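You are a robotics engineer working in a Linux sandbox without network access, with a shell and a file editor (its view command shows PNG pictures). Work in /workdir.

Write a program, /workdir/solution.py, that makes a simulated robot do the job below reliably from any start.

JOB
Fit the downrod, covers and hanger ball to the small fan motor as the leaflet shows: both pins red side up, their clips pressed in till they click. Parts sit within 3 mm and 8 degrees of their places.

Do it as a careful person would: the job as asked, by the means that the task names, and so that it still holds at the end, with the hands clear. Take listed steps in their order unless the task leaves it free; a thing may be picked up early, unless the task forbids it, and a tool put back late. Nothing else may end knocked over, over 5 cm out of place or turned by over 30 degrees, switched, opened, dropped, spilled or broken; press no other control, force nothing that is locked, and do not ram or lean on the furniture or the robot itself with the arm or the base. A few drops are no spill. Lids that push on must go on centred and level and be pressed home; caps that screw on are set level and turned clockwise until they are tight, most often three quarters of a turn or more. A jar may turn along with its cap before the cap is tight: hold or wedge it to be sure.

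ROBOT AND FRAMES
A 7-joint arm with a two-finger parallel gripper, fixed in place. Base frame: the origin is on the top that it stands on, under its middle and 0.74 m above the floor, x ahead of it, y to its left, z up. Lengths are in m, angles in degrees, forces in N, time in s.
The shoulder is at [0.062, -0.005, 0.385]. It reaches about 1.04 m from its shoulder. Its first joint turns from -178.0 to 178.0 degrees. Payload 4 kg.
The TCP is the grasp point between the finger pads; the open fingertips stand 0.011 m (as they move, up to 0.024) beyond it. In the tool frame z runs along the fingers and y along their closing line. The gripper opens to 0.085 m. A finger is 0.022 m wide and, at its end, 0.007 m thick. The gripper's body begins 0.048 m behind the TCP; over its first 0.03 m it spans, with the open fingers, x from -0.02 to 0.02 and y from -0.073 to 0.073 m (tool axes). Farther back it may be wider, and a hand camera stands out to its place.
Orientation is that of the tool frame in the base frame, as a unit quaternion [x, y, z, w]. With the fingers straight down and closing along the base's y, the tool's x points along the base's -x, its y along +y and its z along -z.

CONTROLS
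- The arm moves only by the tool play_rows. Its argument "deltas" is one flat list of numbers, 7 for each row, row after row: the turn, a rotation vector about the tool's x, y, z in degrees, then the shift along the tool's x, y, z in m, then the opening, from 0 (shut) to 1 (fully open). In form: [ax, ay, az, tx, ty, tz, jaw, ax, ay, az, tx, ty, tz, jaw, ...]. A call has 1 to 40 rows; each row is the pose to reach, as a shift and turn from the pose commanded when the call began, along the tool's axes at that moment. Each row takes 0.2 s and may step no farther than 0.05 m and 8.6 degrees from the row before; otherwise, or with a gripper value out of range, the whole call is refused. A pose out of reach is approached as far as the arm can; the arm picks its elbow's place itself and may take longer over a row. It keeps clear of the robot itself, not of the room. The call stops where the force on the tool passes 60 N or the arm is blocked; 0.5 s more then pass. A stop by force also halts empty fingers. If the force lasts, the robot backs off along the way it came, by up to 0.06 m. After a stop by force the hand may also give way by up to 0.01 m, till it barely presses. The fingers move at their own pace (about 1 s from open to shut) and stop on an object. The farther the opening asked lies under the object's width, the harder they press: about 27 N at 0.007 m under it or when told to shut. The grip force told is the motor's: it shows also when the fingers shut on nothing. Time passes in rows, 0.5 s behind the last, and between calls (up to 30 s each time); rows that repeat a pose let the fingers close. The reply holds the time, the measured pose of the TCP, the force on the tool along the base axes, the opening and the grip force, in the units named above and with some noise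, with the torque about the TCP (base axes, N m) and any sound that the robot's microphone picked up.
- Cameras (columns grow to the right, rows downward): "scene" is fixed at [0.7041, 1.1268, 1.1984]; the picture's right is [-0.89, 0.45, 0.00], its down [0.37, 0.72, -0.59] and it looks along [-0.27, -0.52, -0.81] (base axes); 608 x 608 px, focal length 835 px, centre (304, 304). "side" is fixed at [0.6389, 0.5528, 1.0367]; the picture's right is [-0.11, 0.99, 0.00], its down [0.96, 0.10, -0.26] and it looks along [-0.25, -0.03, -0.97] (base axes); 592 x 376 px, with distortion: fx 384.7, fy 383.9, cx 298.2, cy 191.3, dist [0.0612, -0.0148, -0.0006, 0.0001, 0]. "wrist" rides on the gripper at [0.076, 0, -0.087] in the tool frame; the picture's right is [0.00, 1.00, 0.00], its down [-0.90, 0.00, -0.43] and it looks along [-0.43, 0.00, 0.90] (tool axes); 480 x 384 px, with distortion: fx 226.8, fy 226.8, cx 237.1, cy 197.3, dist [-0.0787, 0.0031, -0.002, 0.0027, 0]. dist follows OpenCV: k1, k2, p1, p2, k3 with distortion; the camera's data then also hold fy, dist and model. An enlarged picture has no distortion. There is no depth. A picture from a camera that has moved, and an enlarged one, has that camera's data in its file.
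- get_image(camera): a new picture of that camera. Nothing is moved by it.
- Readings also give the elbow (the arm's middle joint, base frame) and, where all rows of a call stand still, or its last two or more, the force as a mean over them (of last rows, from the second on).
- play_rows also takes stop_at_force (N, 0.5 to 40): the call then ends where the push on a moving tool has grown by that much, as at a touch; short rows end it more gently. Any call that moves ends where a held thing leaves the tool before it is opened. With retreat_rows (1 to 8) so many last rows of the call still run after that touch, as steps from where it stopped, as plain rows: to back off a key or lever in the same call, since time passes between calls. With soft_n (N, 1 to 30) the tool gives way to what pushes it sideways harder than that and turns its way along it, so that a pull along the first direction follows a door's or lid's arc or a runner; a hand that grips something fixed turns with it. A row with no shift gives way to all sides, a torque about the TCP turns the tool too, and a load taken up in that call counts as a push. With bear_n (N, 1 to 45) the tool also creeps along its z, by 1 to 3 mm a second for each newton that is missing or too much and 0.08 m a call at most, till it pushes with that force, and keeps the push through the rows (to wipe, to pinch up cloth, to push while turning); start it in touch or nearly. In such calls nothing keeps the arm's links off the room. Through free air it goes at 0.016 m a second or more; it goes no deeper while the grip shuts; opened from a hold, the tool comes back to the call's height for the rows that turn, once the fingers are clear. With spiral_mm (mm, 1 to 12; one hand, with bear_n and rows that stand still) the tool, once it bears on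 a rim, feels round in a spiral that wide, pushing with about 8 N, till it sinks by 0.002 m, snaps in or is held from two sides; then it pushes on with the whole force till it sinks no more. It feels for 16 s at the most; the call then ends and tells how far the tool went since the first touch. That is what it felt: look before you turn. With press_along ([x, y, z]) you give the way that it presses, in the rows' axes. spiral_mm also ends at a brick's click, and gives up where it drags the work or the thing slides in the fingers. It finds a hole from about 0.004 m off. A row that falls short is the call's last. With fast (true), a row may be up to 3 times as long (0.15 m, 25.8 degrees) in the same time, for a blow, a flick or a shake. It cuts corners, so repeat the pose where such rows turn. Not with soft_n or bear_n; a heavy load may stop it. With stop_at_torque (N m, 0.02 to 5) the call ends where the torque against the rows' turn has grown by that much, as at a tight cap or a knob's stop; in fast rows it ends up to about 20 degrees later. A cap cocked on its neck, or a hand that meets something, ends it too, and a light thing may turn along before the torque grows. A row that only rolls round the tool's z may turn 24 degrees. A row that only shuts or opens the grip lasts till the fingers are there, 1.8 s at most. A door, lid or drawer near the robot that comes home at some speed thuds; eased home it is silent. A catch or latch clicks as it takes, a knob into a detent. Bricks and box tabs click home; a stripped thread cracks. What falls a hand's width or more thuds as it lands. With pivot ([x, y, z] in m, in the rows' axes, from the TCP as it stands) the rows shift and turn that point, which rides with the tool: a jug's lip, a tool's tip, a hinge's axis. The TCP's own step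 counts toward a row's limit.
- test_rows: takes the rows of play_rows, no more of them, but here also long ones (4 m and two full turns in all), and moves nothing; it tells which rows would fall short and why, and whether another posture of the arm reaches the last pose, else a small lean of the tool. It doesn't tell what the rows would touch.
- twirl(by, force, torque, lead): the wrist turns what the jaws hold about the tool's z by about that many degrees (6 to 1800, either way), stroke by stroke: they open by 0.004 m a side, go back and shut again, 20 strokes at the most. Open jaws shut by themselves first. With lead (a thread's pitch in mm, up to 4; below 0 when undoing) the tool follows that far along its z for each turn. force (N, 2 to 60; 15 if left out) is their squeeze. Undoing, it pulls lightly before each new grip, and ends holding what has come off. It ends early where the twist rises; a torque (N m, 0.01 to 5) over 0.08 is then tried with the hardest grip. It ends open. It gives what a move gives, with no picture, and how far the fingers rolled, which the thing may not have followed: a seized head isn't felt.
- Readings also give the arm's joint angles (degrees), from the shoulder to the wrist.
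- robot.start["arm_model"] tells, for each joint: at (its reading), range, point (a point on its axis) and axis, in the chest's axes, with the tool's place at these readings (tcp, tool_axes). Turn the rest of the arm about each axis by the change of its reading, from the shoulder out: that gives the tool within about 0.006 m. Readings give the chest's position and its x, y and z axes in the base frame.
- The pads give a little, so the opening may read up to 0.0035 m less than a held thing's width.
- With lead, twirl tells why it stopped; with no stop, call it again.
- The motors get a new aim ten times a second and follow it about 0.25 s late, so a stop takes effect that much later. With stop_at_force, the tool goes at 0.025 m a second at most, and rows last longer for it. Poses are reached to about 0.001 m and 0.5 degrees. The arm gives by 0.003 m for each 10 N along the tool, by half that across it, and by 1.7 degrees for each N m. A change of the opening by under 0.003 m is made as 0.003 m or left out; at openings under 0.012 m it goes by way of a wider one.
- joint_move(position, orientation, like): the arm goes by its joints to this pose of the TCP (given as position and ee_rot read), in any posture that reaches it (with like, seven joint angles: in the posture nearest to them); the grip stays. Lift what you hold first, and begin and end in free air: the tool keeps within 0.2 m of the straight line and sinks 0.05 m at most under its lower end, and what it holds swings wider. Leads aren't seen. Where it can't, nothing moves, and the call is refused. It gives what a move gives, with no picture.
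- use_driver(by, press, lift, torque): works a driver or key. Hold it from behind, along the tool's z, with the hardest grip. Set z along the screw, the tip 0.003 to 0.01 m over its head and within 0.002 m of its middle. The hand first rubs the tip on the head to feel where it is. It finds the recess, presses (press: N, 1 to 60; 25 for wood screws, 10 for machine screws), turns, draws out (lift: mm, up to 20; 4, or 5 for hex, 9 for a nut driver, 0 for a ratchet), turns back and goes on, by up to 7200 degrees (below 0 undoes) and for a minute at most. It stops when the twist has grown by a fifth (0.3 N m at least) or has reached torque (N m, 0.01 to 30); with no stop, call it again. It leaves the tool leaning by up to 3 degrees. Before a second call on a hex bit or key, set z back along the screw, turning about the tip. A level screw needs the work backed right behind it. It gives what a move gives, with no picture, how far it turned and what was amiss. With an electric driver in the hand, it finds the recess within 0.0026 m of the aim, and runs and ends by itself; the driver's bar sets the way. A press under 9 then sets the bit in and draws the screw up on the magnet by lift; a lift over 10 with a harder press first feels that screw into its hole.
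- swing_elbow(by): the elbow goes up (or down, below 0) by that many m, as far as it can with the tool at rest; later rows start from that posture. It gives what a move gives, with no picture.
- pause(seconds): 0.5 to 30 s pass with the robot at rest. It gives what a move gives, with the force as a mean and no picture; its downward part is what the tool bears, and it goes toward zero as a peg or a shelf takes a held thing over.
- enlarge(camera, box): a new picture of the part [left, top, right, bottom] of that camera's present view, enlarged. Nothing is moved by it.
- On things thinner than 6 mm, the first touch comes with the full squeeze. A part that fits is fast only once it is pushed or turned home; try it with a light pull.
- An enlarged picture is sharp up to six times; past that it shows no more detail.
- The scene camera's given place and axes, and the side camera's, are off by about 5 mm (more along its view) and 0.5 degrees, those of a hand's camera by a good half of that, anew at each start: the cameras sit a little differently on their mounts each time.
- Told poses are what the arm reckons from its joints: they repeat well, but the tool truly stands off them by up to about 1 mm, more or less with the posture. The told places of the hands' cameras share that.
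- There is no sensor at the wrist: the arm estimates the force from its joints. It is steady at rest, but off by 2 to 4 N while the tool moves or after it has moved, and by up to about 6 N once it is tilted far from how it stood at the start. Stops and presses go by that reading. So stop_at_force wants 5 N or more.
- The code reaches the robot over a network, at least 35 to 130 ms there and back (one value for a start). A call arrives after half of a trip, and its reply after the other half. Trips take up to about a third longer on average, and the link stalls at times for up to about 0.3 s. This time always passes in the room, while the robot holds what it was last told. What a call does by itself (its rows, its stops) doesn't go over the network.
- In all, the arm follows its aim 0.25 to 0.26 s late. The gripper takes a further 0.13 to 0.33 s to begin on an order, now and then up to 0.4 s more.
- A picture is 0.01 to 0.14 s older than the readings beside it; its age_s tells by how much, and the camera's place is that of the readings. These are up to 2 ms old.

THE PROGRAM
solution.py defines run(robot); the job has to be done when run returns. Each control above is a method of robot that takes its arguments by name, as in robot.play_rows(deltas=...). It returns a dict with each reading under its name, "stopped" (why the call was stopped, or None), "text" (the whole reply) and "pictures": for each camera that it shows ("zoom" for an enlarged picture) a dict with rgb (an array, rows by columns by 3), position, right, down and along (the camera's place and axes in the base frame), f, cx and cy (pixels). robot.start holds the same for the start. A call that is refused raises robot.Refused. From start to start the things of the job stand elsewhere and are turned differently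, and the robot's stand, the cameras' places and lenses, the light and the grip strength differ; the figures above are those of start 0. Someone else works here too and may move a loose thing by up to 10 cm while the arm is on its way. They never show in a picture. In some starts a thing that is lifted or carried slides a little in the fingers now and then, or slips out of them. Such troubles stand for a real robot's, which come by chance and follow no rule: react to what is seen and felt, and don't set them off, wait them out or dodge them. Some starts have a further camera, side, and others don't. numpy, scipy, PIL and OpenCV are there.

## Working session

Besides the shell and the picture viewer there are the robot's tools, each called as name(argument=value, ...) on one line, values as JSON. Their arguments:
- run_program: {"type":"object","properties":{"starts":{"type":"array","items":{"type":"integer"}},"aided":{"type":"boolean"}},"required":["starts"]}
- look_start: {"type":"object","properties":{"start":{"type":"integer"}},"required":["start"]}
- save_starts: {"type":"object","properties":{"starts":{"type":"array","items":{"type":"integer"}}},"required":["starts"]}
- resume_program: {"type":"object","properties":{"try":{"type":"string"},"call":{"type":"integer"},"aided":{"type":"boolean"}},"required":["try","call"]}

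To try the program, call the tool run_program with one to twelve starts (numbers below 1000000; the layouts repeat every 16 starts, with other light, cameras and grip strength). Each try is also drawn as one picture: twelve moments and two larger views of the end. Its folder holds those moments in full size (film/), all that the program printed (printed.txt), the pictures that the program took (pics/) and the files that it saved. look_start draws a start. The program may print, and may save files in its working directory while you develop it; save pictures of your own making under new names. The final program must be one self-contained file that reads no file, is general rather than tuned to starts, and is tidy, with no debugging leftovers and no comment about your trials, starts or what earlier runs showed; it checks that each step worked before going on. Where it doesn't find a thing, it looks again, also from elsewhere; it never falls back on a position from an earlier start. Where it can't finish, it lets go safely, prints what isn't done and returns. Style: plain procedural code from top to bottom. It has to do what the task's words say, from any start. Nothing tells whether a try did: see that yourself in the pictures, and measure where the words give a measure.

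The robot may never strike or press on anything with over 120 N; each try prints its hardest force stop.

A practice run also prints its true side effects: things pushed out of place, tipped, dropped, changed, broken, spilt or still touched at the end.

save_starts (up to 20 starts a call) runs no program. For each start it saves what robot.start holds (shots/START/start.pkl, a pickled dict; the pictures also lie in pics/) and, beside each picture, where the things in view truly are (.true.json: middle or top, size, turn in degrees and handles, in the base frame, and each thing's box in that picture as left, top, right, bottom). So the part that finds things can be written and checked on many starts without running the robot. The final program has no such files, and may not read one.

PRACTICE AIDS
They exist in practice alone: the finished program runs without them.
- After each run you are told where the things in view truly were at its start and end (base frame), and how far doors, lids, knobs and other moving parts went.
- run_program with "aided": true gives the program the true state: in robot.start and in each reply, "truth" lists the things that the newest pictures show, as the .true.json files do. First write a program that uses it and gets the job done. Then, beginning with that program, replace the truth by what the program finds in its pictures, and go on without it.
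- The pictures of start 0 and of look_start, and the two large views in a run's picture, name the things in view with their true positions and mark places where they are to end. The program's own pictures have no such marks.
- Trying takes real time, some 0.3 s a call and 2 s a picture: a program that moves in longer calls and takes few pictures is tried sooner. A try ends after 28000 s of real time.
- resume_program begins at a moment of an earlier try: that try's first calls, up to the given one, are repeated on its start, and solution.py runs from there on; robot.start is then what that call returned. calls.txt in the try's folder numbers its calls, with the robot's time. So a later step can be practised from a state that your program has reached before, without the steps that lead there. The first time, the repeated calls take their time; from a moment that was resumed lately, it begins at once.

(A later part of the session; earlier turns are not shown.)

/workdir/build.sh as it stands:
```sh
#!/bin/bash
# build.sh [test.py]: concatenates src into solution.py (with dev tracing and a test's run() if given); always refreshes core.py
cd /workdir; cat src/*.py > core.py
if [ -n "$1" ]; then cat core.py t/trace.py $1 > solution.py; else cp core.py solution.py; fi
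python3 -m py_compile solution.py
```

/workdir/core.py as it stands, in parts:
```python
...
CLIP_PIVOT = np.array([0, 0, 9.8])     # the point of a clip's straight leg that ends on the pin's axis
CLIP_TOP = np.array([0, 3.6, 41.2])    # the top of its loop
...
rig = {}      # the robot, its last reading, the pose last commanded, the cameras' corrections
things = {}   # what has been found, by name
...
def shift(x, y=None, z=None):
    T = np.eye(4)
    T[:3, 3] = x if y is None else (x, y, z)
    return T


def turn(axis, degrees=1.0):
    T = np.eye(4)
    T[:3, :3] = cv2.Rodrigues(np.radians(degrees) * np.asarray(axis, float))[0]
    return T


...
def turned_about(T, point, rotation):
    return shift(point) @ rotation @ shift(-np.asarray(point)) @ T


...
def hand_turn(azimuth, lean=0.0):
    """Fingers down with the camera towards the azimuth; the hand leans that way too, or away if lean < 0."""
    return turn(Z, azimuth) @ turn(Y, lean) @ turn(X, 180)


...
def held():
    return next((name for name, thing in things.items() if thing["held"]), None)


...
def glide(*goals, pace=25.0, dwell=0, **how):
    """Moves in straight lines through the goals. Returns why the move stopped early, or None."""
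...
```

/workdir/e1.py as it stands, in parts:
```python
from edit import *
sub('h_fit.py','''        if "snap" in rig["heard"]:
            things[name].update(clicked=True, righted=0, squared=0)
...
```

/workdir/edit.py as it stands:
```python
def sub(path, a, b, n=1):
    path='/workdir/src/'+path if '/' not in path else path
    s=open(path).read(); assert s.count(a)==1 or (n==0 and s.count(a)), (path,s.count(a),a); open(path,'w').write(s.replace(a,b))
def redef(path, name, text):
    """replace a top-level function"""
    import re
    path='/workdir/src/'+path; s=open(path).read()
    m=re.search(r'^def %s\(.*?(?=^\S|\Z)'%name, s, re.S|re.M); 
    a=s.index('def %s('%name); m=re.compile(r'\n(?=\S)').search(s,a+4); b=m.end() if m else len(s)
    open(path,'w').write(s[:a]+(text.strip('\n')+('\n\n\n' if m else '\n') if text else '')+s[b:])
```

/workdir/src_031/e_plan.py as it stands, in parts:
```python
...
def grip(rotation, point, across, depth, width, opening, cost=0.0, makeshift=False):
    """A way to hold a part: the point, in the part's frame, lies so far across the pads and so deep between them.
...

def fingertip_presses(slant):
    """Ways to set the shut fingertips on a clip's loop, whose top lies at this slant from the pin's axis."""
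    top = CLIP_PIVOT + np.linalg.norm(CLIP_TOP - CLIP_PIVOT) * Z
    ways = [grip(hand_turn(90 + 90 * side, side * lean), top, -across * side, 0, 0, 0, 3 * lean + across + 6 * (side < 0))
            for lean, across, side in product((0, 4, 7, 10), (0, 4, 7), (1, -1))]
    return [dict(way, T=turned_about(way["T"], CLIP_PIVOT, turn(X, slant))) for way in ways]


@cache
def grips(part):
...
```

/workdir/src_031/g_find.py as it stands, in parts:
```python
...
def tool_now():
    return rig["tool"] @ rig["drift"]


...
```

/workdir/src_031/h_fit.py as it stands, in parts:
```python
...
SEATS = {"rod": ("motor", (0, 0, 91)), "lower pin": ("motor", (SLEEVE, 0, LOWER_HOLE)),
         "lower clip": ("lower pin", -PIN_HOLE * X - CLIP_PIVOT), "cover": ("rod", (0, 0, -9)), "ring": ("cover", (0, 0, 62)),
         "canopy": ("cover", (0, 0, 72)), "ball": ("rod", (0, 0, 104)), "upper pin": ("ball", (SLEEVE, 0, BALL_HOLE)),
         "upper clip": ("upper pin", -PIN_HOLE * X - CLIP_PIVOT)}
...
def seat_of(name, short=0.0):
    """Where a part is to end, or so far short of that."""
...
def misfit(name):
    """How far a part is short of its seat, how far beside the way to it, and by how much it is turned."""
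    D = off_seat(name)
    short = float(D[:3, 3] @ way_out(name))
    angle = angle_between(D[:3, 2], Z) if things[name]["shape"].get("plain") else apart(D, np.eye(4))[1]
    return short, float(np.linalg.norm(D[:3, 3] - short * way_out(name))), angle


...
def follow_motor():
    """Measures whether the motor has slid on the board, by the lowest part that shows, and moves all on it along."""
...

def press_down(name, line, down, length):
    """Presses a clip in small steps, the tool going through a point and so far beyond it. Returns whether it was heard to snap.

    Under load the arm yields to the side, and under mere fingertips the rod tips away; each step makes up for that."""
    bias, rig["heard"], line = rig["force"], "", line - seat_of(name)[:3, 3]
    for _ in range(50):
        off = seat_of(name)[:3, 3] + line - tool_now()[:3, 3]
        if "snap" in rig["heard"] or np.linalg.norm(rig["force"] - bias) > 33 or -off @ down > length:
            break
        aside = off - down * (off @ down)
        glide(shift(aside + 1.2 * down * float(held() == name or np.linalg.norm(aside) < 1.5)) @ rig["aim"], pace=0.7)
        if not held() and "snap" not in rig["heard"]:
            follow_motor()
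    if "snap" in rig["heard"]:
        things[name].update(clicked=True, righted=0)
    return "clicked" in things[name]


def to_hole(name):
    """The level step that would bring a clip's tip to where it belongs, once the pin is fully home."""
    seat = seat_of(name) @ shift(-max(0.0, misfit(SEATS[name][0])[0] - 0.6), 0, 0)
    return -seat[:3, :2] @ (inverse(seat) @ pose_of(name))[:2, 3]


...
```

```bash
cd /workdir && cat edit.py && python3 - <<'EOF'
from edit import *
redef('e_plan.py','fingertip_presses','''def fingertip_presses(slant):
    """Ways to set the fingertips astride a clip's loop, whose top lies at this slant from the pin's axis.

    Touched at two points the loop can't swivel."""
    top = CLIP_PIVOT + np.linalg.norm(CLIP_TOP - CLIP_PIVOT) * Z
    ways = [grip(hand_turn(90 + 90 * side, side * lean), top, -across * side, 0.8, 6.5, 6.5, 3 * lean + across + 6 * (side < 0))
            for lean, across, side in product((0, 4, 7, 10), (0, 4, 7), (1, -1))]
    return [dict(way, T=turned_about(way["T"], CLIP_PIVOT, turn(X, slant))) for way in ways]
''')
redef('h_fit.py','press_down','''def press_down(name, line, down, length):
    """Presses a clip in small steps, the tool going through a point and so far beyond it. Returns whether it was heard to snap.

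    Under load the arm yields to the side, and under mere fingertips the rod tips away; each step makes up for that."""
    bias, rig["heard"], line = rig["force"], "", line - seat_of(name)[:3, 3]
    for _ in range(50):
        off = seat_of(name)[:3, 3] + line - tool_now()[:3, 3]
        if "snap" in rig["heard"] or np.linalg.norm(rig["force"] - bias) > 33 or -off @ down > length:
            break
        aside = off - down * (off @ down)
        step = 1.2 if held() or np.linalg.norm(aside) < 1.5 else 0.0
        glide(shift(0.85 * aside + step * down) @ rig["aim"], pace=0.7)
        if not held() and "snap" not in rig["heard"]:
            follow_motor()
    if "snap" in rig["heard"]:
        things[name].update(clicked=True, righted=0)
    return "clicked" in things[name]
''')
sub('h_fit.py','''    """The level step that would bring a clip's tip to where it belongs, once the pin is fully home."""
    seat = seat_of(name) @ shift(-max(0.0, misfit(SEATS[name][0])[0] - 0.6), 0, 0)''','''    """The level step that would bring a clip's tip to where it belongs, and draw the pin fully home."""
    seat = seat_of(name) @ shift(-max(0.3, misfit(SEATS[name][0])[0]), 0, 0)''')
EOF
./build.sh t/stress.py; cat t/mock.py | head -80; grep -n "tilts\[:9" src/g_find.py
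```

```text
def sub(path, a, b, n=1):
    path='/workdir/src/'+path if '/' not in path else path
    s=open(path).read(); assert s.count(a)==1 or (n==0 and s.count(a)), (path,s.count(a),a); open(path,'w').write(s.replace(a,b))
def redef(path, name, text):
    """replace a top-level function"""
    import re
    path='/workdir/src/'+path; s=open(path).read()
    m=re.search(r'^def %s\(.*?(?=^\S|\Z)'%name, s, re.S|re.M); 
    a=s.index('def %s('%name); m=re.compile(r'\n(?=\S)').search(s,a+4); b=m.end() if m else len(s)
    open(path,'w').write(s[:a]+(text.strip('\n')+('\n\n\n' if m else '\n') if text else '')+s[b:])
# kinematic dry run of the whole job on true layouts: perfect vision, joint_move always follows `like`
import sys,time,core
from dev import *
class Mock:
    class Refused(Exception): pass
    def reply(s,T,q,w=None):
        s.T,s.q=T,q
        return {'position':T[:3,3]/1000,'ee_rot':Rotation.from_matrix(T[:3,:3]).as_quat(),'width':s.w/1000,'joint angles':q,'force':[0,0,0],'stopped':None,'heard':'snap'}
    def joint_move(s,position,like,orientation):
        T=shift(np.array(position)*1000); T[:3,:3]=Rotation.from_quat(orientation).as_matrix(); q=np.array(like)
        P=[chain(x)[0] for x in np.linspace(s.q,q,12)]
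        s.notes.append((max(p[2,3] for p in P),max(p[2,2] for p in P),np.abs(q-s.q).max(),held(),np.round(q).astype(int)))
        return s.reply(T,q)
    def play_rows(s,deltas,**k):
        T0,q=s.T,s.q
        for r in np.reshape(deltas,(-1,7)):
            T=T0@shift(r[3:6]*1000)@turn(r[:3]); q2=settle_near(T,q)
            if q2 is None or beyond_range(q2,-0.5).any(): s.bad.append((s.step,None if q2 is None else np.round(q2).astype(int)))
            q=q if q2 is None else q2
            if s.step in SEATS:
                w1=max(r[6]*85,s.hold)
                c=min(hand_room(T,w,[s.step]) for w in np.linspace(s.w,w1,1 if abs(w1-s.w)<1 else 8))
                if c<s.least.get(s.step,(9,))[0]: s.least[s.step]=(round(c,1),sys._getframe(2).f_code.co_name,sys._getframe(3).f_code.co_name)
        s.w=max(r[6]*85,s.hold)
        return s.reply(T,q)
    def pause(s,seconds): return s.reply(s.T,s.q)
core.observe=lambda *a,**k: 0.9
core.both_cameras=lambda *a: [None,None]
core.likeliest=lambda v,n,g,**k:(0,0,g[0])
core.best_fit=lambda *a,**k:(0.9,[])
core.recognise=lambda *a,**k: True
_share=core.share_in_sight
core.share_in_sight=lambda v,n: 1.0 if v is None else _share(v,n)
_st=core.stations_of
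def st(name):
    r=_st(name)
    if 'clip' in name and r[0][2]!=44: print('   ',name,'station',r[0],core.shows_clip(name,[s for s in r if s[0]<0]),'cam',np.round(carry(inverse(kit()),camera_pose(rig['cameras']['scene'])[:3,3])))
    if name=='ball': print('    ball stations',len(r))
    return r
core.stations_of=st
_pt=core.plan_taking
def pt_(name,goals,*a):
    r=_pt(name,goals,*a)
    if r and (r[2] is not None or r[1]['short']): print('   ',name,'relay' if r[2] is not None else 'short',pt(inverse(kit())@r[2]) if r[2] is not None else '',('makeshift' if r[0]['makeshift'] else ''),'w %.0f'%r[0]['width'],pt(r[0]['T']))
    return r
core.plan_taking=pt_
_pick=core.pick
def pick(name,way):
    m=rig['robot']; m.hold=0; m.next=way['width']; return _pick(name,way)
core.pick=pick
_sj=core.set_jaws
def sj(o):
    m=rig['robot']
    if sys._getframe(1).f_code.co_name=='_pick' or sys._getframe(1).f_code.co_name=='pick': m.hold=m.next
    _sj(o)
core.set_jaws=sj
import os
def click_home(name):
    push(name,0 if not os.environ.get('WEAK') else 1.5,5)
    if not os.environ.get('WEAK'): things[name]['clicked']=True
    if os.environ.get('ROLL'): rig['roll_next']=True
_ic=core.inspect_clip
def ic(name):
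    _ic(name)
    if rig.pop('roll_next',0):
        pin=SEATS[name][0]; R=seat_of(pin)@turn(X,float(os.environ['ROLL']))@inverse(seat_of(pin))
        for n in (pin,name): things[n]['T']=R@things[n]['T']
core.inspect_clip=ic
_br=core.best_reach
def br(name,ways):
    w=_br(name,ways); print('   ',name,'reach',pt(w['T']),'cost %.0f'%w['cost']); return w
core.best_reach=br
_pd=core.press_down
def pd(name,line,down,length):
    glide(shift(line+1.5*down-rig['tool'][:3,3])@rig['aim']); things[name]['clicked']=True; return True
core.sees_standing=lambda n,v: True
core.press_down=pd
core.click_home=click_home
for n in map(int,sys.argv[1:]):
    world(n); m=Mock(); m.T,m.q,m.w,m.hold,m.notes,m.bad=rig['tool'],rig['joints'],85,0,[],[]; rig['robot']=m; m.least={}
189:    for (tilt, on_table), spin in product([(tilts[0], True)] * astride + [(tilt, False) for tilt in tilts[:9 if astride else 1]], spins):
```

```bash
cd /workdir && (WEAK=1 ROLL=-8 timeout 500 python3 -m t.mock 0 > /tmp/m0.txt 2>&1 & WEAK=1 timeout 500 python3 -m t.mock 2 4 > /tmp/m2.txt 2>&1; wait); cut -c1-250 /tmp/m0.txt /tmp/m2.txt
```

```text
layout 0
    lower pin short   w 12 [18.61  0.   18.61] [  0.  18. 180.]
    lower clip reach [-8.65 13.58 63.05] [  0.99  -3.88 165.66] cost 25
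    ring held z 457 up -0.34 dq 82 [ 47  18  14 117  50 -36 -12]
    ring held z 457 up -0.34 dq 82 [ 87  15  22 123 -32  -1  24]
    ball stations 5
    upper clip reach [ 0.   13.71 63.58] [  0.    0.  165.7] cost 6
   least {'lower pin': (0.4, 'push', 'slide_home'), 'lower clip': (-0.4, 'set_jaws', 'sj'), 'ring': (0.6, 'push', 'slide_home'), 'upper pin': (0.4, 'push', 'slide_home'), 'upper clip': (-0.0, 'set_jaws', 'sj')}
   bad [] cpu 110
layout 2
    lower clip reach [-6.88  6.02 64.31] [-179.23    6.96 -173.65] cost 25
    cover held z 468 up -0.43 dq 128 [-12   8   1 122  12   8 -14]
    ball stations 5
    upper clip reach [-0.    6.09 64.97] [ 180.     0.  -173.7] cost 0
   least {'lower pin': (0.2, 'set_jaws', 'sj'), 'lower clip': (-0.4, 'set_jaws', 'sj'), 'ring': (0.6, 'push', 'slide_home'), 'upper pin': (0.4, 'push', 'slide_home')}
   bad [] cpu 83
layout 4
    lower clip reach [-8.65  6.03 64.42] [  0.44  -3.98 173.68] cost 25
    ball stations 5
    upper pin relay [  81.39 -155.83   16.51] [-85.   -6.6   0. ] makeshift w 11 [  5.5  -19.83  21.25] [ 90. -45. 180.]
    upper clip reach [ 0.    6.09 64.97] [  0.    0.  173.7] cost 6
   least {'lower pin': (0.4, 'push', 'slide_home'), 'lower clip': (-0.4, 'set_jaws', 'sj'), 'ring': (0.6, 'push', 'slide_home'), 'upper pin': (0.4, 'push', 'slide_home')}
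   bad [] cpu 98
```

```bash
cd /workdir && python3 - <<'EOF'
import json
json.dump({str(s):{"weak lower clip":1,"weak upper clip":1,"skip":["cover","ring","canopy"]} for s in range(228,236)},open('stress.json','w'))
EOF
./build.sh t/stress.py && cp -r src src_032; df -h /workdir | tail -1
```

```text
/dev/vda        252G   25G   58G  30% /
```

run_program(starts=[228,229,230,231,232,233,234,235], aided=true)

```text
start 228: the program ran to its end; ended at 1137 s after 835 calls; force stops 0; side effects: none; picture: runs/032_start228/film.png
truly, at the start (base frame, m): short downrod middle [0.588, 0.352, 0.085], turned 70.0 degrees; cross pin middle [0.663, 0.5, 0.014], turned -45.0 degrees; coupling cover middle [0.776, 0.198, 0.053], turned -172.0 degrees; trim ring middle [0.542, -0.068, 0.012], turned -85.0 degrees; white canopy middle [0.332, -0.085, 0.035], turned 135.0 degrees; hanger ball middle [0.666, 0.416, 0.035], turned 15.0 degrees; cross pin middle [0.704, 0.112, 0.013], turned 158.0 degrees; spring clip middle [0.445, -0.041, 0.034], turned 45.0 degrees; spring clip middle [0.487, 0.001, 0.034], turned 45.0 degrees; small fan motor middle [0.51, 0.183, 0.066], turned 45.0 degrees; green kit board middle [0.532, 0.161, 0.017], turned 45.0 degrees
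truly, at the end (base frame, m): short downrod middle [0.51, 0.182, 0.167], turned 48.0 degrees; cross pin middle [0.51, 0.182, 0.227], turned 49.0 degrees; coupling cover middle [0.776, 0.198, 0.053], turned -172.0 degrees; trim ring middle [0.542, -0.069, 0.012], turned -85.0 degrees; white canopy middle [0.332, -0.086, 0.035], turned 135.0 degrees; hanger ball middle [0.51, 0.182, 0.22], turned 49.0 degrees; cross pin middle [0.51, 0.183, 0.107], turned 46.0 degrees; spring clip middle [0.494, 0.169, 0.237], turned 40.0 degrees; spring clip middle [0.493, 0.17, 0.117], turned 63.0 degrees; small fan motor middle [0.51, 0.182, 0.066], turned 45.0 degrees; green kit board middle [0.532, 0.161, 0.017], turned 45.0 degrees; downrod leaflet middle [0.305, 0.38, 0.133], turned 49.0 degrees
The lower clip is in, but does not seem to stand square.
Trying again: the upper pin slipped out of the fingers.
The upper clip is in, but does not seem to stand square.

start 229: the program ran to its end; ended at 2239 s after 1732 calls; force stops 0; side effects: none; picture: runs/032_start229/film.png
truly, at the start (base frame, m): short downrod middle [0.588, 0.282, 0.085], turned 70.0 degrees; cross pin middle [0.589, 0.347, 0.014], turned 33.0 degrees; coupling cover middle [0.824, 0.292, 0.053], turned 8.0 degrees; trim ring middle [0.232, -0.176, 0.005], turned 54.0 degrees; white canopy middle [0.303, -0.006, 0.035], turned -169.0 degrees; hanger ball middle [0.666, 0.345, 0.035], turned 15.0 degrees; cross pin middle [0.765, 0.092, 0.011], turned 10.0 degrees; small fan motor middle [0.511, 0.112, 0.066], turned 45.0 degrees; downrod leaflet middle [0.333, 0.325, 0.133], turned 49.0 degrees; green kit board middle [0.532, 0.091, 0.017], turned 45.0 degrees
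truly, at the end (base frame, m): short downrod middle [0.524, 0.101, 0.167], turned 48.0 degrees; cross pin middle [0.524, 0.101, 0.107], turned 50.0 degrees; coupling cover middle [0.826, 0.292, 0.053], turned 8.0 degrees; trim ring middle [0.232, -0.176, 0.005], turned 54.0 degrees; white canopy middle [0.306, -0.007, 0.035], turned -169.0 degrees; hanger ball middle [0.524, 0.1, 0.22], turned 46.0 degrees; cross pin middle [0.524, 0.1, 0.227], turned 46.0 degrees; spring clip middle [0.502, 0.093, 0.231], turned 44.0 degrees; spring clip middle [0.504, 0.09, 0.1], turned 40.0 degrees; small fan motor middle [0.524, 0.101, 0.066], turned 50.0 degrees; green kit board middle [0.534, 0.09, 0.017], turned 45.0 degrees; downrod leaflet middle [0.333, 0.325, 0.133], turned 49.0 degrees
The lower clip is in, but does not seem to stand square.
Trying again: the upper clip did not click.
Trying again: the upper clip did not click.
Trying again: the upper clip did not click.
Trying again: the upper clip did not click.
Trying again: the upper clip did not click.
Trying again: the upper clip did not click.
Trying again: the upper pin slipped out of the fingers.
Trying again: the upper pin slipped out of the fingers.
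Stopped: the upper clip could not be fitted. Not fitted: upper clip.

start 230: the program ran to its end; ended at 984 s after 730 calls; force stops 0; side effects: none; picture: runs/032_start230/film.png
truly, at the start (base frame, m): short downrod middle [0.588, 0.282, 0.085], turned 70.0 degrees; cross pin middle [0.623, 0.254, 0.014], turned 51.0 degrees; coupling cover middle [0.783, 0.294, 0.053], turned 81.0 degrees; trim ring middle [0.487, -0.166, 0.014], turned -86.0 degrees; white canopy middle [0.34, -0.049, 0.035], turned 3.0 degrees; hanger ball middle [0.666, 0.345, 0.035], turned 15.0 degrees; cross pin middle [0.615, 0.017, 0.014], turned -162.0 degrees; spring clip middle [0.445, -0.112, 0.034], turned 45.0 degrees; spring clip middle [0.487, -0.069, 0.034], turned 45.0 degrees; small fan motor middle [0.511, 0.112, 0.066], turned 45.0 degrees; downrod leaflet middle [0.323, 0.327, 0.133], turned 53.0 degrees; green kit board middle [0.532, 0.091, 0.017], turned 45.0 degrees
truly, at the end (base frame, m): short downrod middle [0.511, 0.112, 0.167], turned 47.0 degrees; cross pin middle [0.51, 0.112, 0.107], turned 45.0 degrees; coupling cover middle [0.783, 0.294, 0.053], turned 81.0 degrees; trim ring middle [0.487, -0.166, 0.014], turned -86.0 degrees; white canopy middle [0.34, -0.049, 0.035], turned 3.0 degrees; hanger ball middle [0.51, 0.112, 0.22], turned 47.0 degrees; cross pin middle [0.51, 0.112, 0.227], turned 47.0 degrees; spring clip middle [0.494, 0.099, 0.237], turned 50.0 degrees; spring clip middle [0.496, 0.097, 0.118], turned 48.0 degrees; small fan motor middle [0.511, 0.112, 0.066], turned 45.0 degrees; green kit board middle [0.532, 0.091, 0.017], turned 45.0 degrees; downrod leaflet middle [0.323, 0.327, 0.133], turned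 53.0 degrees
Trying again: the fingers did not close on the lower clip.
The upper clip is in, but does not seem to stand square.

start 231: the program ran to its end; ended at 834 s after 612 calls; force stops 0; side effects: none; picture: runs/032_start231/film.png
truly, at the start (base frame, m): short downrod middle [0.217, 0.615, 0.085], turned 115.0 degrees; cross pin middle [0.278, 0.588, 0.014], turned -106.0 degrees; coupling cover middle [0.47, 0.771, 0.051], turned 128.0 degrees; trim ring middle [0.481, 0.341, 0.012], turned -15.0 degrees; white canopy middle [0.318, 0.097, 0.035], turned -140.0 degrees; hanger ball middle [0.227, 0.715, 0.035], turned 60.0 degrees; cross pin middle [0.369, 0.649, 0.014], turned -32.0 degrees; spring clip middle [0.394, 0.296, 0.034], turned 90.0 degrees; downrod leaflet middle [0.006, 0.464, 0.133], turned 85.0 degrees; small fan motor middle [0.282, 0.44, 0.066], turned 90.0 degrees; green kit board middle [0.312, 0.44, 0.017], turned 90.0 degrees
truly, at the end (base frame, m): short downrod middle [0.282, 0.44, 0.167], turned 93.0 degrees; cross pin middle [0.282, 0.44, 0.107], turned 91.0 degrees; coupling cover middle [0.47, 0.771, 0.051], turned 128.0 degrees; trim ring middle [0.482, 0.341, 0.012], turned -14.0 degrees; white canopy middle [0.318, 0.097, 0.035], turned -140.0 degrees; hanger ball middle [0.282, 0.439, 0.22], turned 94.0 degrees; cross pin middle [0.282, 0.439, 0.227], turned 94.0 degrees; spring clip middle [0.28, 0.419, 0.237], turned 101.0 degrees; spring clip middle [0.279, 0.42, 0.118], turned 92.0 degrees; small fan motor middle [0.282, 0.44, 0.066], turned 90.0 degrees; green kit board middle [0.312, 0.44, 0.017], turned 90.0 degrees; downrod leaflet middle [0.006, 0.464, 0.133], turned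 85.0 degrees
The upper clip is in, but does not seem to stand square.

start 232: the program ran to its end; ended at 850 s after 534 calls; force stops 0; side effects: dr pin on the floor; picture: runs/032_start232/film.png
truly, at the start (base frame, m): short downrod middle [0.588, 0.352, 0.085], turned 70.0 degrees; cross pin middle [0.858, 0.34, 0.013], turned -85.0 degrees; coupling cover middle [0.714, 0.211, 0.053], turned 40.0 degrees; trim ring middle [0.344, -0.121, 0.014], turned 112.0 degrees; white canopy middle [0.329, 0.07, 0.035], turned -12.0 degrees; hanger ball middle [0.666, 0.416, 0.035], turned 15.0 degrees; cross pin middle [0.814, 0.232, 0.016], turned -45.0 degrees; downrod leaflet middle [0.306, 0.363, 0.133], turned 39.0 degrees; small fan motor middle [0.51, 0.183, 0.066], turned 45.0 degrees; green kit board middle [0.532, 0.161, 0.017], turned 45.0 degrees
truly, at the end (base frame, m): short downrod middle [0.511, 0.183, 0.167], turned 45.0 degrees; cross pin middle [0.45, -0.215, -0.735], turned -117.0 degrees; coupling cover middle [0.714, 0.211, 0.053], turned 40.0 degrees; trim ring middle [0.344, -0.121, 0.014], turned 112.0 degrees; white canopy middle [0.329, 0.07, 0.035], turned -12.0 degrees; hanger ball middle [0.511, 0.183, 0.22], turned 47.0 degrees; cross pin middle [0.511, 0.182, 0.107], turned 45.0 degrees; spring clip middle [0.445, -0.041, 0.034], turned 45.0 degrees; spring clip middle [0.494, 0.17, 0.117], turned 48.0 degrees; small fan motor middle [0.511, 0.182, 0.066], turned 45.0 degrees; downrod leaflet middle [0.306, 0.363, 0.133], turned 39.0 degrees; green kit board middle [0.532, 0.161, 0.017], turned 45.0 degrees
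Trying again: the upper pin slipped out of the fingers.
Stopped: not found: upper pin. Not fitted: upper pin, upper clip.

start 233: the program ran to its end; ended at 1186 s after 976 calls; force stops 0; side effects: none; picture: runs/032_start233/film.png
truly, at the start (base frame, m): short downrod middle [0.588, 0.352, 0.085], turned 70.0 degrees; cross pin middle [0.622, 0.039, 0.014], turned -137.0 degrees; coupling cover middle [0.825, 0.349, 0.053], turned 66.0 degrees; trim ring middle [0.499, -0.078, 0.014], turned 12.0 degrees; white canopy middle [0.339, 0.073, 0.035], turned -35.0 degrees; hanger ball middle [0.666, 0.416, 0.035], turned 15.0 degrees; cross pin middle [0.556, -0.021, 0.012], turned -31.0 degrees; small fan motor middle [0.51, 0.183, 0.066], turned 45.0 degrees; green kit board middle [0.532, 0.161, 0.017], turned 45.0 degrees
truly, at the end (base frame, m): short downrod middle [0.512, 0.182, 0.167], turned 49.0 degrees; cross pin middle [0.513, 0.182, 0.227], turned 49.0 degrees; coupling cover middle [0.826, 0.348, 0.053], turned 66.0 degrees; trim ring middle [0.5, -0.078, 0.014], turned 12.0 degrees; white canopy middle [0.339, 0.073, 0.035], turned -35.0 degrees; hanger ball middle [0.512, 0.181, 0.22], turned 48.0 degrees; cross pin middle [0.512, 0.182, 0.107], turned 46.0 degrees; spring clip middle [0.497, 0.169, 0.237], turned 49.0 degrees; spring clip middle [0.494, 0.171, 0.116], turned 43.0 degrees; small fan motor middle [0.512, 0.181, 0.066], turned 45.0 degrees; green kit board middle [0.532, 0.161, 0.017], turned 45.0 degrees; downrod leaflet middle [0.32, 0.391, 0.133], turned 34.0 degrees
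Trying again: the lower clip did not click.
The lower clip is in, but does not seem to stand square.
Trying again: the upper clip did not click.
Trying again: the upper clip did not click.

start 234: the program ran to its end; ended at 1081 s after 825 calls; force stops 0; side effects: none; picture: runs/032_start234/film.png
truly, at the start (base frame, m): short downrod middle [0.624, 0.388, 0.085], turned 70.0 degrees; cross pin middle [0.771, 0.169, 0.011], turned -86.0 degrees; coupling cover middle [0.867, 0.318, 0.053], turned -4.0 degrees; trim ring middle [0.561, -0.02, 0.014], turned 142.0 degrees; white canopy middle [0.355, 0.076, 0.035], turned 45.0 degrees; hanger ball middle [0.701, 0.451, 0.035], turned 15.0 degrees; cross pin middle [0.599, 0.072, 0.014], turned -160.0 degrees; spring clip middle [0.48, -0.006, 0.034], turned 45.0 degrees; small fan motor middle [0.546, 0.218, 0.066], turned 45.0 degrees; green kit board middle [0.567, 0.197, 0.017], turned 45.0 degrees; downrod leaflet middle [0.348, 0.371, 0.133], turned 44.0 degrees
truly, at the end (base frame, m): short downrod middle [0.531, 0.209, 0.167], turned 50.0 degrees; cross pin middle [0.531, 0.209, 0.227], turned 51.0 degrees; coupling cover middle [0.866, 0.318, 0.053], turned -4.0 degrees; trim ring middle [0.561, -0.02, 0.014], turned 142.0 degrees; white canopy middle [0.355, 0.076, 0.035], turned 45.0 degrees; hanger ball middle [0.531, 0.209, 0.22], turned 51.0 degrees; cross pin middle [0.532, 0.209, 0.107], turned 49.0 degrees; spring clip middle [0.516, 0.195, 0.237], turned 54.0 degrees; spring clip middle [0.511, 0.2, 0.112], turned 51.0 degrees; small fan motor middle [0.532, 0.209, 0.066], turned 49.0 degrees; green kit board middle [0.567, 0.196, 0.017], turned 45.0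 degrees; downrod leaflet middle [0.348, 0.371, 0.133], turned 44.0 degrees
Trying again: the upper pin does not slide home.
The upper clip is in, but does not seem to stand square.

start 235: the program ran to its end; ended at 858 s after 668 calls; force stops 0; side effects: none; picture: runs/032_start235/film.png
truly, at the start (base frame, m): short downrod middle [0.217, 0.615, 0.085], turned 115.0 degrees; cross pin middle [0.45, 0.42, 0.014], turned 179.0 degrees; coupling cover middle [0.383, 0.773, 0.053], turned -88.0 degrees; trim ring middle [0.468, 0.322, 0.014], turned -14.0 degrees; white canopy middle [0.275, 0.238, 0.035], turned -142.0 degrees; hanger ball middle [0.227, 0.715, 0.035], turned 60.0 degrees; cross pin middle [0.467, 0.536, 0.013], turned -23.0 degrees; spring clip middle [0.394, 0.236, 0.034], turned 90.0 degrees; spring clip middle [0.394, 0.296, 0.034], turned 90.0 degrees; downrod leaflet middle [-0.002, 0.464, 0.133], turned 83.0 degrees; small fan motor middle [0.282, 0.44, 0.066], turned 90.0 degrees; green kit board middle [0.312, 0.44, 0.017], turned 90.0 degrees
truly, at the end (base frame, m): short downrod middle [0.282, 0.44, 0.167], turned 92.0 degrees; cross pin middle [0.282, 0.44, 0.107], turned 90.0 degrees; coupling cover middle [0.383, 0.773, 0.053], turned -88.0 degrees; trim ring middle [0.468, 0.322, 0.014], turned -14.0 degrees; white canopy middle [0.275, 0.238, 0.035], turned -142.0 degrees; hanger ball middle [0.282, 0.44, 0.22], turned 93.0 degrees; cross pin middle [0.282, 0.44, 0.227], turned 93.0 degrees; spring clip middle [0.28, 0.419, 0.237], turned 88.0 degrees; spring clip middle [0.282, 0.42, 0.118], turned 89.0 degrees; small fan motor middle [0.282, 0.44, 0.066], turned 90.0 degrees; green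 kit board middle [0.312, 0.44, 0.017], turned 90.0 degrees; downrod leaflet middle [-0.002, 0.464, 0.133], turned 83.0 degrees
```

```bash
cd /workdir; for d in runs/032_start*; do echo "== $d"; grep -E "press_from_above|TRUE .*clip|square_up|INJECT|right_pin|TROUBLE|DONE .*clip" $d/log.txt | cut -c1-120 | head -34; done
```

```text
== runs/032_start228
INJECT weak
TRUE spring clip [-22.5   3.7 117.8] yaw 4.2 tilt 5
>> press_from_above lower clip
TRUE spring clip [-21.8   3.  116.8] yaw 17.2 tilt 0
DONE lower clip [-0.3  0.4 14.2] [-20.5  -0.6  96.6] [15.   0.2 -0.6]
TROUBLE the upper pin slipped out of the fingers
TRUE spring clip [-21.8   3.  116.8] yaw 17.2 tilt 0
INJECT weak
TRUE spring clip [-22.5   3.7 237.8] yaw 1.2 tilt 4
TRUE spring clip [-21.8   3.  116.8] yaw 17.2 tilt 0
>> press_from_above upper clip
TRUE spring clip [-21.8   0.2 237.8] yaw -3.8 tilt 7
TRUE spring clip [-21.8   3.  117.8] yaw 17.2 tilt 0
>> right_pin upper clip
TRUE spring clip [-21.8   1.6 236.8] yaw -4.8 tilt 1
TRUE spring clip [-21.8   3.  116.8] yaw 18.2 tilt 1
DONE upper clip [0.3 0.5 7.2] [-22.   -2.  216.9] [-5.5  0.7 -1.6]
== runs/032_start229
INJECT weak
TRUE spring clip [-22.1   4.6 118. ] yaw 4.1 tilt 6
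>> press_from_above lower clip
TRUE spring clip [-22.1   3.2 117. ] yaw 22.1 tilt 0
DONE lower clip [-1.1  0.3 12.5] [-21.4  -0.4  95.8] [12.7  2.5  0. ]
INJECT weak
TRUE spring clip [-20.6   4.6 238. ] yaw 1.1 tilt 4
>> press_from_above upper clip
TROUBLE the upper clip did not click
>> square_up upper clip
TRUE spring clip [-21.3   1.1 237. ] yaw 0.1 tilt 1
>> press_from_above upper clip
TROUBLE the upper clip did not click
>> right_pin upper clip
TRUE spring clip [-21.3  -4.6 237. ] yaw -2.9 tilt 30
TRUE spring clip [-21.4   9.6 106. ] yaw 5.1 tilt 80
>> right_pin upper clip
TRUE spring clip [-22.    1.8 237. ] yaw -4.9 tilt 1
TRUE spring clip [-22.1   8.9 104. ] yaw 0.1 tilt 90
>> square_up upper clip
TRUE spring clip [-21.3   1.1 238. ] yaw -1.9 tilt 2
TRUE spring clip [-22.1   8.9 102. ] yaw -3.9 tilt 102
>> press_from_above upper clip
TROUBLE the upper clip did not click
>> right_pin upper clip
TRUE spring clip [-20.6   0.4 237. ] yaw -1.9 tilt 1
TRUE spring clip [-20.6   7.4 101. ] yaw -4.9 tilt 105
>> square_up upper clip
TRUE spring clip [-20.6   0.4 237. ] yaw -0.9 tilt 0
TRUE spring clip [-20.6   7.4 101. ] yaw -4.9 tilt 105
>> press_from_above upper clip
TROUBLE the upper clip did not click
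>> square_up upper clip
TRUE spring clip [-17.8  -2.4 238. ] yaw 0.1 tilt 8
== runs/032_start230
TROUBLE the fingers did not close on the lower clip
INJECT weak
TRUE spring clip [-20.5   3.5 118. ] yaw -2.8 tilt 5
>> press_from_above lower clip
TRUE spring clip [-20.5   3.5 117. ] yaw 3.2 tilt 0
DONE lower clip [-0.1  0.4  3.7] [-20.5  -0.2  96.6] [ 3.2 -0.5 -0.2]
TRUE spring clip [-20.5   3.5 117. ] yaw 3.2 tilt 0
INJECT weak
TRUE spring clip [-20.5   5.  238. ] yaw -0.8 tilt 4
TRUE spring clip [-20.5   3.5 117. ] yaw 3.2 tilt 0
>> press_from_above upper clip
TRUE spring clip [-21.2   1.4 238. ] yaw 6.2 tilt 8
TRUE spring clip [-20.5   0.7 118. ] yaw 3.2 tilt 15
>> right_pin upper clip
TRUE spring clip [-21.2   2.9 237. ] yaw 5.2 tilt 0
TRUE spring clip [-21.2   0.  118. ] yaw 3.2 tilt 15
DONE upper clip [-0.   0.1  6.4] [-20.9  -0.8 216.3] [ 5.2  0.3 -0.3]
== runs/032_start231
INJECT weak
TRUE spring clip [-20.3   4.2 118.1] yaw 4.0 tilt 7
>> press_from_above lower clip
TRUE spring clip [-19.3   3.2 117.1] yaw 1.0 tilt 0
DONE lower clip [-0.1  0.1  2.1] [-21.1  -0.6  96.8] [ 2.6  0.8 -0.7]
TRUE spring clip [-19.3   3.2 118.1] yaw 2.0 tilt 0
INJECT weak
TRUE spring clip [-20.3   3.2 238.1] yaw 2.0 tilt 5
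TRUE spring clip [-19.3   3.2 118.1] yaw 2.0 tilt 0
>> press_from_above upper clip
TRUE spring clip [-20.3   2.2 237.1] yaw 11.0 tilt 3
TRUE spring clip [-19.3   3.2 118.1] yaw 2.0 tilt 1
DONE upper clip [0.1 0.5 9.4] [-21.2  -2.2 216.7] [10.4  1.  -3.4]
== runs/032_start232
INJECT weak
TRUE spring clip [-20.7   4.5 117.8] yaw 4.1 tilt 5
>> press_from_above lower clip
TRUE spring clip [-20.7   3.  116.8] yaw 3.1 tilt 0
DONE lower clip [-0.2  0.2  1.4] [-21.3  -0.6  96.8] [ 0.3  0.8 -1.2]
TROUBLE the upper pin slipped out of the fingers
TROUBLE not found: upper pin
== runs/032_start233
INJECT weak
TRUE spring clip [-19.5   4.2 117.9] yaw 0.1 tilt 5
>> press_from_above lower clip
TROUBLE the lower clip did not click
>> square_up lower clip
TRUE spring clip [-18.1   4.2 115.9] yaw -1.9 tilt 3
>> press_from_above lower clip
TRUE spring clip [-18.8   3.5 116.9] yaw -2.9 tilt 1
DONE lower clip [-0.1  0.3  6.5] [-20.5   0.   96.8] [-5.8  0.6 -1.4]
TRUE spring clip [-18.8   3.5 117.9] yaw -2.9 tilt 1
INJECT weak
TRUE spring clip [-20.2   3.5 237.9] yaw 0.1 tilt 5
TRUE spring clip [-18.8   3.5 117.9] yaw -2.9 tilt 0
>> press_from_above upper clip
TROUBLE the upper clip did not click
>> square_up upper clip
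TRUE spring clip [-20.2   3.5 235.9] yaw 3.1 tilt 3
TRUE spring clip [-19.5   4.2 117.9] yaw -2.9 tilt 1
>> press_from_above upper clip
TROUBLE the upper clip did not click
>> square_up upper clip
TRUE spring clip [-18.8   2.1 235.9] yaw 2.1 tilt 0
TRUE spring clip [-18.8   4.9 115.9] yaw -2.9 tilt 15
>> press_from_above upper clip
TRUE spring clip [-18.8   0.7 236.9] yaw 4.1 tilt 1
TRUE spring clip [-19.5   4.2 115.9] yaw -1.9 tilt 15
DONE upper clip [0.  0.2 1.3] [-19.2  -3.3 216.8] [3.  0.5 0. ]
== runs/032_start234
INJECT weak
TRUE spring clip [-19.7   4.3 118. ] yaw 4.9 tilt 3
>> press_from_above lower clip
TRUE spring clip [-20.4   3.6 117. ] yaw 2.9 tilt 0
DONE lower clip [0.  0.1 2.2] [-20.9   0.2  96.8] [ 2.7  0.4 -0.3]
TROUBLE the upper pin does not slide home
INJECT weak
TRUE spring clip [-36.7   7.1 238. ] yaw 0.9 tilt 4
TRUE spring clip [-36.7  12.8 112. ] yaw 5.9 tilt 48
>> press_from_above upper clip
TRUE spring clip [-36.7   5.7 237. ] yaw 8.9 tilt 1
TRUE spring clip [-36.7  12.8 112. ] yaw 5.9 tilt 45
DONE upper clip [0.  0.3 6.8] [-37.7   1.4 216.5] [ 7.9  0.6 -1. ]
== runs/032_start235
INJECT weak
TRUE spring clip [-20.7   4.5 117.9] yaw -0.7 tilt 5
>> press_from_above lower clip
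TRUE spring clip [-20.7   3.5 116.9] yaw -0.7 tilt 0
DONE lower clip [0.2 0.6 1.4] [-20.9  -0.6  96.8] [-0.7 -1.4 -0.2]
TRUE spring clip [-20.7   3.5 116.9] yaw -0.7 tilt 0
TRUE spring clip [-21.7   4.5 237.9] yaw 3.3 tilt 4
TRUE spring clip [-20.7   3.5 116.9] yaw -0.7 tilt 0
>> press_from_above upper clip
TRUE spring clip [-21.7   1.5 237.9] yaw -0.7 tilt 6
TRUE spring clip [-20.7   2.5 117.9] yaw -0.7 tilt 8
>> right_pin upper clip
TRUE spring clip [-21.7   2.5 236.9] yaw -1.7 tilt 1
TRUE spring clip [-20.7   0.5 117.9] yaw -0.7 tilt 15
DONE upper clip [0.2 0.2 1.7] [-22.   -1.6 217.7] [-0.9  0.1 -1.7]
```

```bash
cd /workdir && cat t/lowroll.py; python3 -m t.lowroll $(ls runs | grep -E "^03[12]_") 2>&1 | cut -c1-260 | tail -120
```

```text
# the true tilt of the lower pin through an aided run, from the truth stored with the views
import pickle,sys,glob,re,numpy as np
for run in sys.argv[1:]:
    phase={}; cur=''
    for l in open(f'runs/{run}/log.txt'):
        if l.startswith('>>') or l.startswith('DONE'): cur=l.strip()[:28]
        m=re.match(r'\s+view (\d+)',l)
        if m: phase[int(m[1])]=cur
    last=None; out=[]
    for n in sorted(phase):
        tr=pickle.load(open(f'runs/{run}/view{n:03d}.pkl','rb'))['truth'] or []
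        for t in tr:
            if t['name']=='cross pin' and abs(t['centre'][2]-.107)<.002:
                if last is None or abs(t['tilt']-last)>=2: out.append('v%d[%s]:%d'%(n,phase[n],t['tilt'])); last=t['tilt']
    print(run,*out[-14:],sep='\n   ' if len(sys.argv)<4 else ' ')
031_start175 v65[>> bring_in lower pin]:1 v123[>> press_down lower clip 9.9]:7 v125[>> press_down lower clip 9.9]:2 v127[>> inspect_clip lower clip]:0 v159[>> press_down lower clip 7]:2 v195[>> slide_home ball]:0 v306[>> press_down upper clip 7]:2 v322[>> pres
031_start212 v51[>> bring_in lower pin]:1 v253[>> press_down upper clip 7]:3
031_start218 v140[>> bring_in lower pin]:1
031_start220 v61[>> bring_in lower pin]:0 v94[>> let_go lower pin]:2 v117[>> press_down lower clip 8.7]:4 v119[>> press_down lower clip 8.7]:1 v121[>> inspect_clip lower clip]:7 v131[>> roll_upright lower pin]:0 v259[>> press_down upper clip 7]:2 v275[>> press
031_start224 v55[>> bring_in lower pin]:3 v60[>> show_pin lower pin]:1 v86[>> roll_upright lower pin]:3 v90[>> slide_home lower pin]:1 v121[>> press_down lower clip 9.8]:4 v123[>> inspect_clip lower clip]:1 v245[>> press_down upper clip 7]:3 v257[>> inspect_cl
031_start225 v63[>> bring_in lower pin]:1 v122[>> press_down lower clip 9.7]:4 v124[>> press_down lower clip 9.7]:1 v293[>> press_down upper clip 7]:3 v295[>> inspect_clip upper clip]:0
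031_start226 v53[>> bring_in lower pin]:2 v58[>> show_pin lower pin]:0 v115[>> inspect_clip lower clip]:2 v135[>> slide_home ball]:4 v167[>> slide_home upper pin]:0 v171[>> slide_home upper pin]:5 v179[>> slide_home upper pin]:1 v242[>> inspect_clip upper clip
031_start227 v61[>> bring_in lower pin]:0 v117[>> press_down lower clip 9.8]:4 v119[>> inspect_clip lower clip]:1 v251[>> press_down upper clip 7]:3 v255[>> inspect_clip upper clip]:12
032_start228 v51[>> bring_in lower pin]:4 v59[>> show_pin lower pin]:0 v142[>> press_down lower clip 7]:3 v152[>> inspect_clip lower clip]:0 v271[>> slide_home upper pin]:3 v275[>> let_go upper pin]:0 v320[>> press_down upper clip 7]:2 v334[>> press_down upper
032_start229 v549[>> press_down upper clip 7]:105 v595[>> press_down upper clip 7]:102 v621[>> inspect_clip upper clip]:106 v653[>> press_down upper clip 7]:108 v655[>> press_down upper clip 7]:112 v661[>> press_down upper clip 7]:110 v665[>> press_down upper 
032_start230 v67[>> bring_in lower pin]:1 v164[>> press_down lower clip 7]:3 v168[>> inspect_clip lower clip]:0 v282[>> press_down upper clip 7]:2 v294[>> press_down upper clip 7]:4 v298[>> inspect_clip upper clip]:15
032_start231 v61[>> bring_in lower pin]:2 v97[>> let_go lower pin]:0 v122[>> inspect_clip lower clip]:3 v146[>> press_down lower clip 7]:5 v150[>> press_down lower clip 7]:7 v156[>> inspect_clip lower clip]:0
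032_start232 v74[>> bring_in lower pin]:1 v157[>> press_down lower clip 7]:3 v163[>> press_down lower clip 7]:5 v165[>> press_down lower clip 7]:7 v167[>> inspect_clip lower clip]:0
032_start233 v56[>> bring_in lower pin]:1 v185[>> press_down lower clip 7]:3 v193[>> inspect_clip lower clip]:1 v354[>> press_down upper clip 7]:3 v362[>> press_down upper clip 7]:5 v366[>> press_down upper clip 7]:8 v370[>> press_down upper clip 7]:10 v372[>>
032_start234 v124[>> find_hole lower clip]:2 v126[>> press_down lower clip 2.5]:0 v152[>> press_down lower clip 7]:2 v164[>> inspect_clip lower clip]:0 v186[>> let_go ball]:3 v196[>> lay_down upper pin]:17 v230[>> slide_home upper pin]:15 v250[>> lay_down uppe
032_start235 v61[>> bring_in lower pin]:1 v141[>> press_down lower clip 7]:3 v147[>> press_down lower clip 7]:5 v153[>> inspect_clip lower clip]:0 v268[>> press_down upper clip 7]:2 v280[>> inspect_clip upper clip]:8 v290[>> roll_upright upper pin]:15
```

```bash
cd /workdir && cat sl.sh; n=$(grep -n "TROUBLE the upper pin slipped" runs/032_start232/log.txt | head -1 | cut -d: -f1); sed -n "$((n-45)),$((n+6))p" runs/032_start232/log.txt | grep -v -E "view|enlar" | cut -c1-210
```

```text
#!/bin/bash
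# sl.sh RUN FROMPATTERN NLINES [nth]: compact log excerpt
n=$(grep -n -- "$2" runs/$1/log.txt | sed -n "${4:-1}p" | cut -d: -f1)
tail -n +$n runs/$1/log.txt | grep -v "enlarge\|pause\|get_image\|view.*scene\|rod change" | sed 's/  */ /g; s/\. / /g; s/\.\]/]/g; s/OBSERVE//; s/drift.*//; s/.stop_at_force.: //; s/change.*now//; s/row.*//; s/play_//; s/view \([0-9]*\) wrist/v\1/; s/\[ /[/g; s/ \]/]/g' | cut -c1-150 | head -$3 | awk '{ if ($1 ~ /^v[0-9]/ || $1=="ok" || $1=="BAD") printf "%s", $0; else print }'
OBSERVE ok ['ball', 'rod'] [] 0.97 [[0.96, 1.0], [0.98, 1.0]] drift [-0.3  0.6  0.5] [0.  0.  0.1]
      ball change [-0.   0.  -0.1] [0.5 0.1 0. ] now [  0.5  -0.2 194.5] [1.7 0.  0.1] misfit [-0.3  0.8  0.4]
      rod change [ 0.  0. -0.] [ 0.1 -0.  -0.1] now [ 0.5 -0.3 90.8] [ 0.3 -0.3 -0.2] misfit [-0.2  0.5  1. ]
DONE ball [-0.3  0.8  0.4] [  0.5  -0.2 194.5] [1.7 0.  0.1]
==== checkpoint ball call 446
PLAN upper pin cpu 3 None
PLAN upper pin cpu 11 ('[  5.5 -15.5  23.9] [ 90. -35. 180.]', 'w 11 cost 24', 'place [  74.4 -146.7   16.5] [-24.9  -6.6  -0. ]')
>> pick upper pin
 #447 play_  t 613.3 [ -1.1  -0.4 297.4] [ -13.3  -11.9 -179.7] F [0.8 0.6 0.2] w 22.0   
 #448 play_  t 615.5 [ -1.2  -0.8 339.9] [ -13.3  -11.9 -179.7] F [-1.1  1.3  0.2] w 22.0   
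 #449 joint  t 619.9 [ 330.3 -130.   339.1] [-33.2 -33.  168.3] F [1.6 0.4 1.2] w 22.0   [ 30  66  -2  16  25  70 -25]
 #450 play_  t 622.8 [ 339.9 -132.3   86.4] [-33.1 -33.  168.4] F [1.3 0.1 0.8] w 22.0   
 #451 pause {'seconds': 0.6} t 623.9 [ 339.5 -132.    86.1] [-33.2 -33.  168.3] F [ 1.8 -1.1  1. ] w 22.0   
OBSERVE ok ['upper pin'] [] 0.77 [[0.74, 0.99], [0.81, 1.0]] drift [0.2 0.  0.1] [-0.  0. -0.]
      upper pin change [-0.2 -0.5  0. ] [-0.2 -1.1  1.5] now [ 347.  -146.4   16.7] [-129.7  -11.     0.3] 
 #454 play_ {'stop_at_force': 8} t 627.1 [ 335.7 -136.5   55.3] [-31.6 -34.5 166.3] F [1.2 0.1 0.5] w 22.0   
 #455 pause {'seconds': 0.6} t 628.2 [ 335.7 -136.5   55.5] [-31.6 -34.5 166.3] F [0.9 0.1 0.4] w 22.0   
OBSERVE ok ['upper pin'] [] 0.87 [[0.89, 0.98], [0.86, 1.0]] drift [0.2 0.1 0.5] [-0.  0. -0.]
      upper pin change [-0.1 -0.   0.1] [-0.   0.3 -2. ] now [ 347.  -146.3   16.7] [-129.8  -10.7   -1.7] 
 #458 play_ {'stop_at_force': 8} t 631.1 [ 335.2 -138.6   41.2] [-33.1 -33.3 167.2] F [1.6 0.9 1.6] w 22.0   
 #459 play_  t 632.5 [ 335.2 -138.5   42.3] [-33.1 -33.3 167.2] F [1.3 0.1 1.7] w 10.9   
>> lift upper pin
 #460 play_ {'stop_at_force': 20} t 634.2 [ 335.5 -138.5   55.7] [-33.1 -33.3 167.2] F [-0.2  0.5  0.8] w 10.9   
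 #461 play_  t 636.2 [ 335.2 -138.3   86.3] [-33.1 -33.3 167.2] F [ 0.4  0.4 -0.3] w 10.9   
 #462 pause {'seconds': 0.6} t 637.3 [ 335.4 -138.3   86.4] [-33.1 -33.3 167.2] F [ 0.1  0.4 -0. ] w 10.9   
OBSERVE ok ['upper pin'] [] 0.86 [[0.88, 0.88], [0.83, 0.93]] drift [0.2 0.3 0.4] [-0.  0.  0.]
      upper pin change [-0.3  0.5 -2.9] [0.5 0.9 0.4] now [ 346.8 -146.2   59.2] [-129.7   -9.8   -0.9] 
>> lay_down upper pin
 #465 play_  t 642.3 [ 334.2 -138.7  248.6] [-33.1 -33.3 167.1] F [-1.3  2.   0.1] w 10.9   
 #466 joint  t 647.4 [ 167.8 -176.6  196.2] [ 14.4  -7.6 178. ] F [-0.4 -0.6  0.3] w 10.9   [12 63 -2 41 -2 70 47]
 #467 joint  t 652.1 [  70.2 -160.5  249.6] [ 69.8 -34.5 170.7] F [-0.4  1.5  0.1] w 10.9   [ -6  57  -2  55 -33  80 126]
 #468 play_  t 653.5 [  70.8 -160.4  136.5] [ 69.7 -34.6 170.7] F [-1.2  1.8  1.6] w 1.9 STOP row 5: the held thing left the tool; th {'heard': 'thud'} 
TROUBLE the upper pin slipped out of the fingers
>> recover upper pin
 #469 play_  t 655.9 [  71.1 -160.8  187. ] [ 69.8 -34.3 170.7] F [-1.9  1.6  0.4] w 1.9  {'heard': 'thud'} 
>> search
 #470 joint  t 663.8 [  15.6 -110.   354. ] [-32.9 -10.2 180. ] F [-0.9 -0.1 -0.6] w 1.9   [12 28  0 80  0 62  0]
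 #471 pause {'seconds': 0.6} t 665.0 [  15.8 -110.   353.7] [-32.9 -10.2 180. ] F [-0.8 -0.  -0.6] w 1.9   
```

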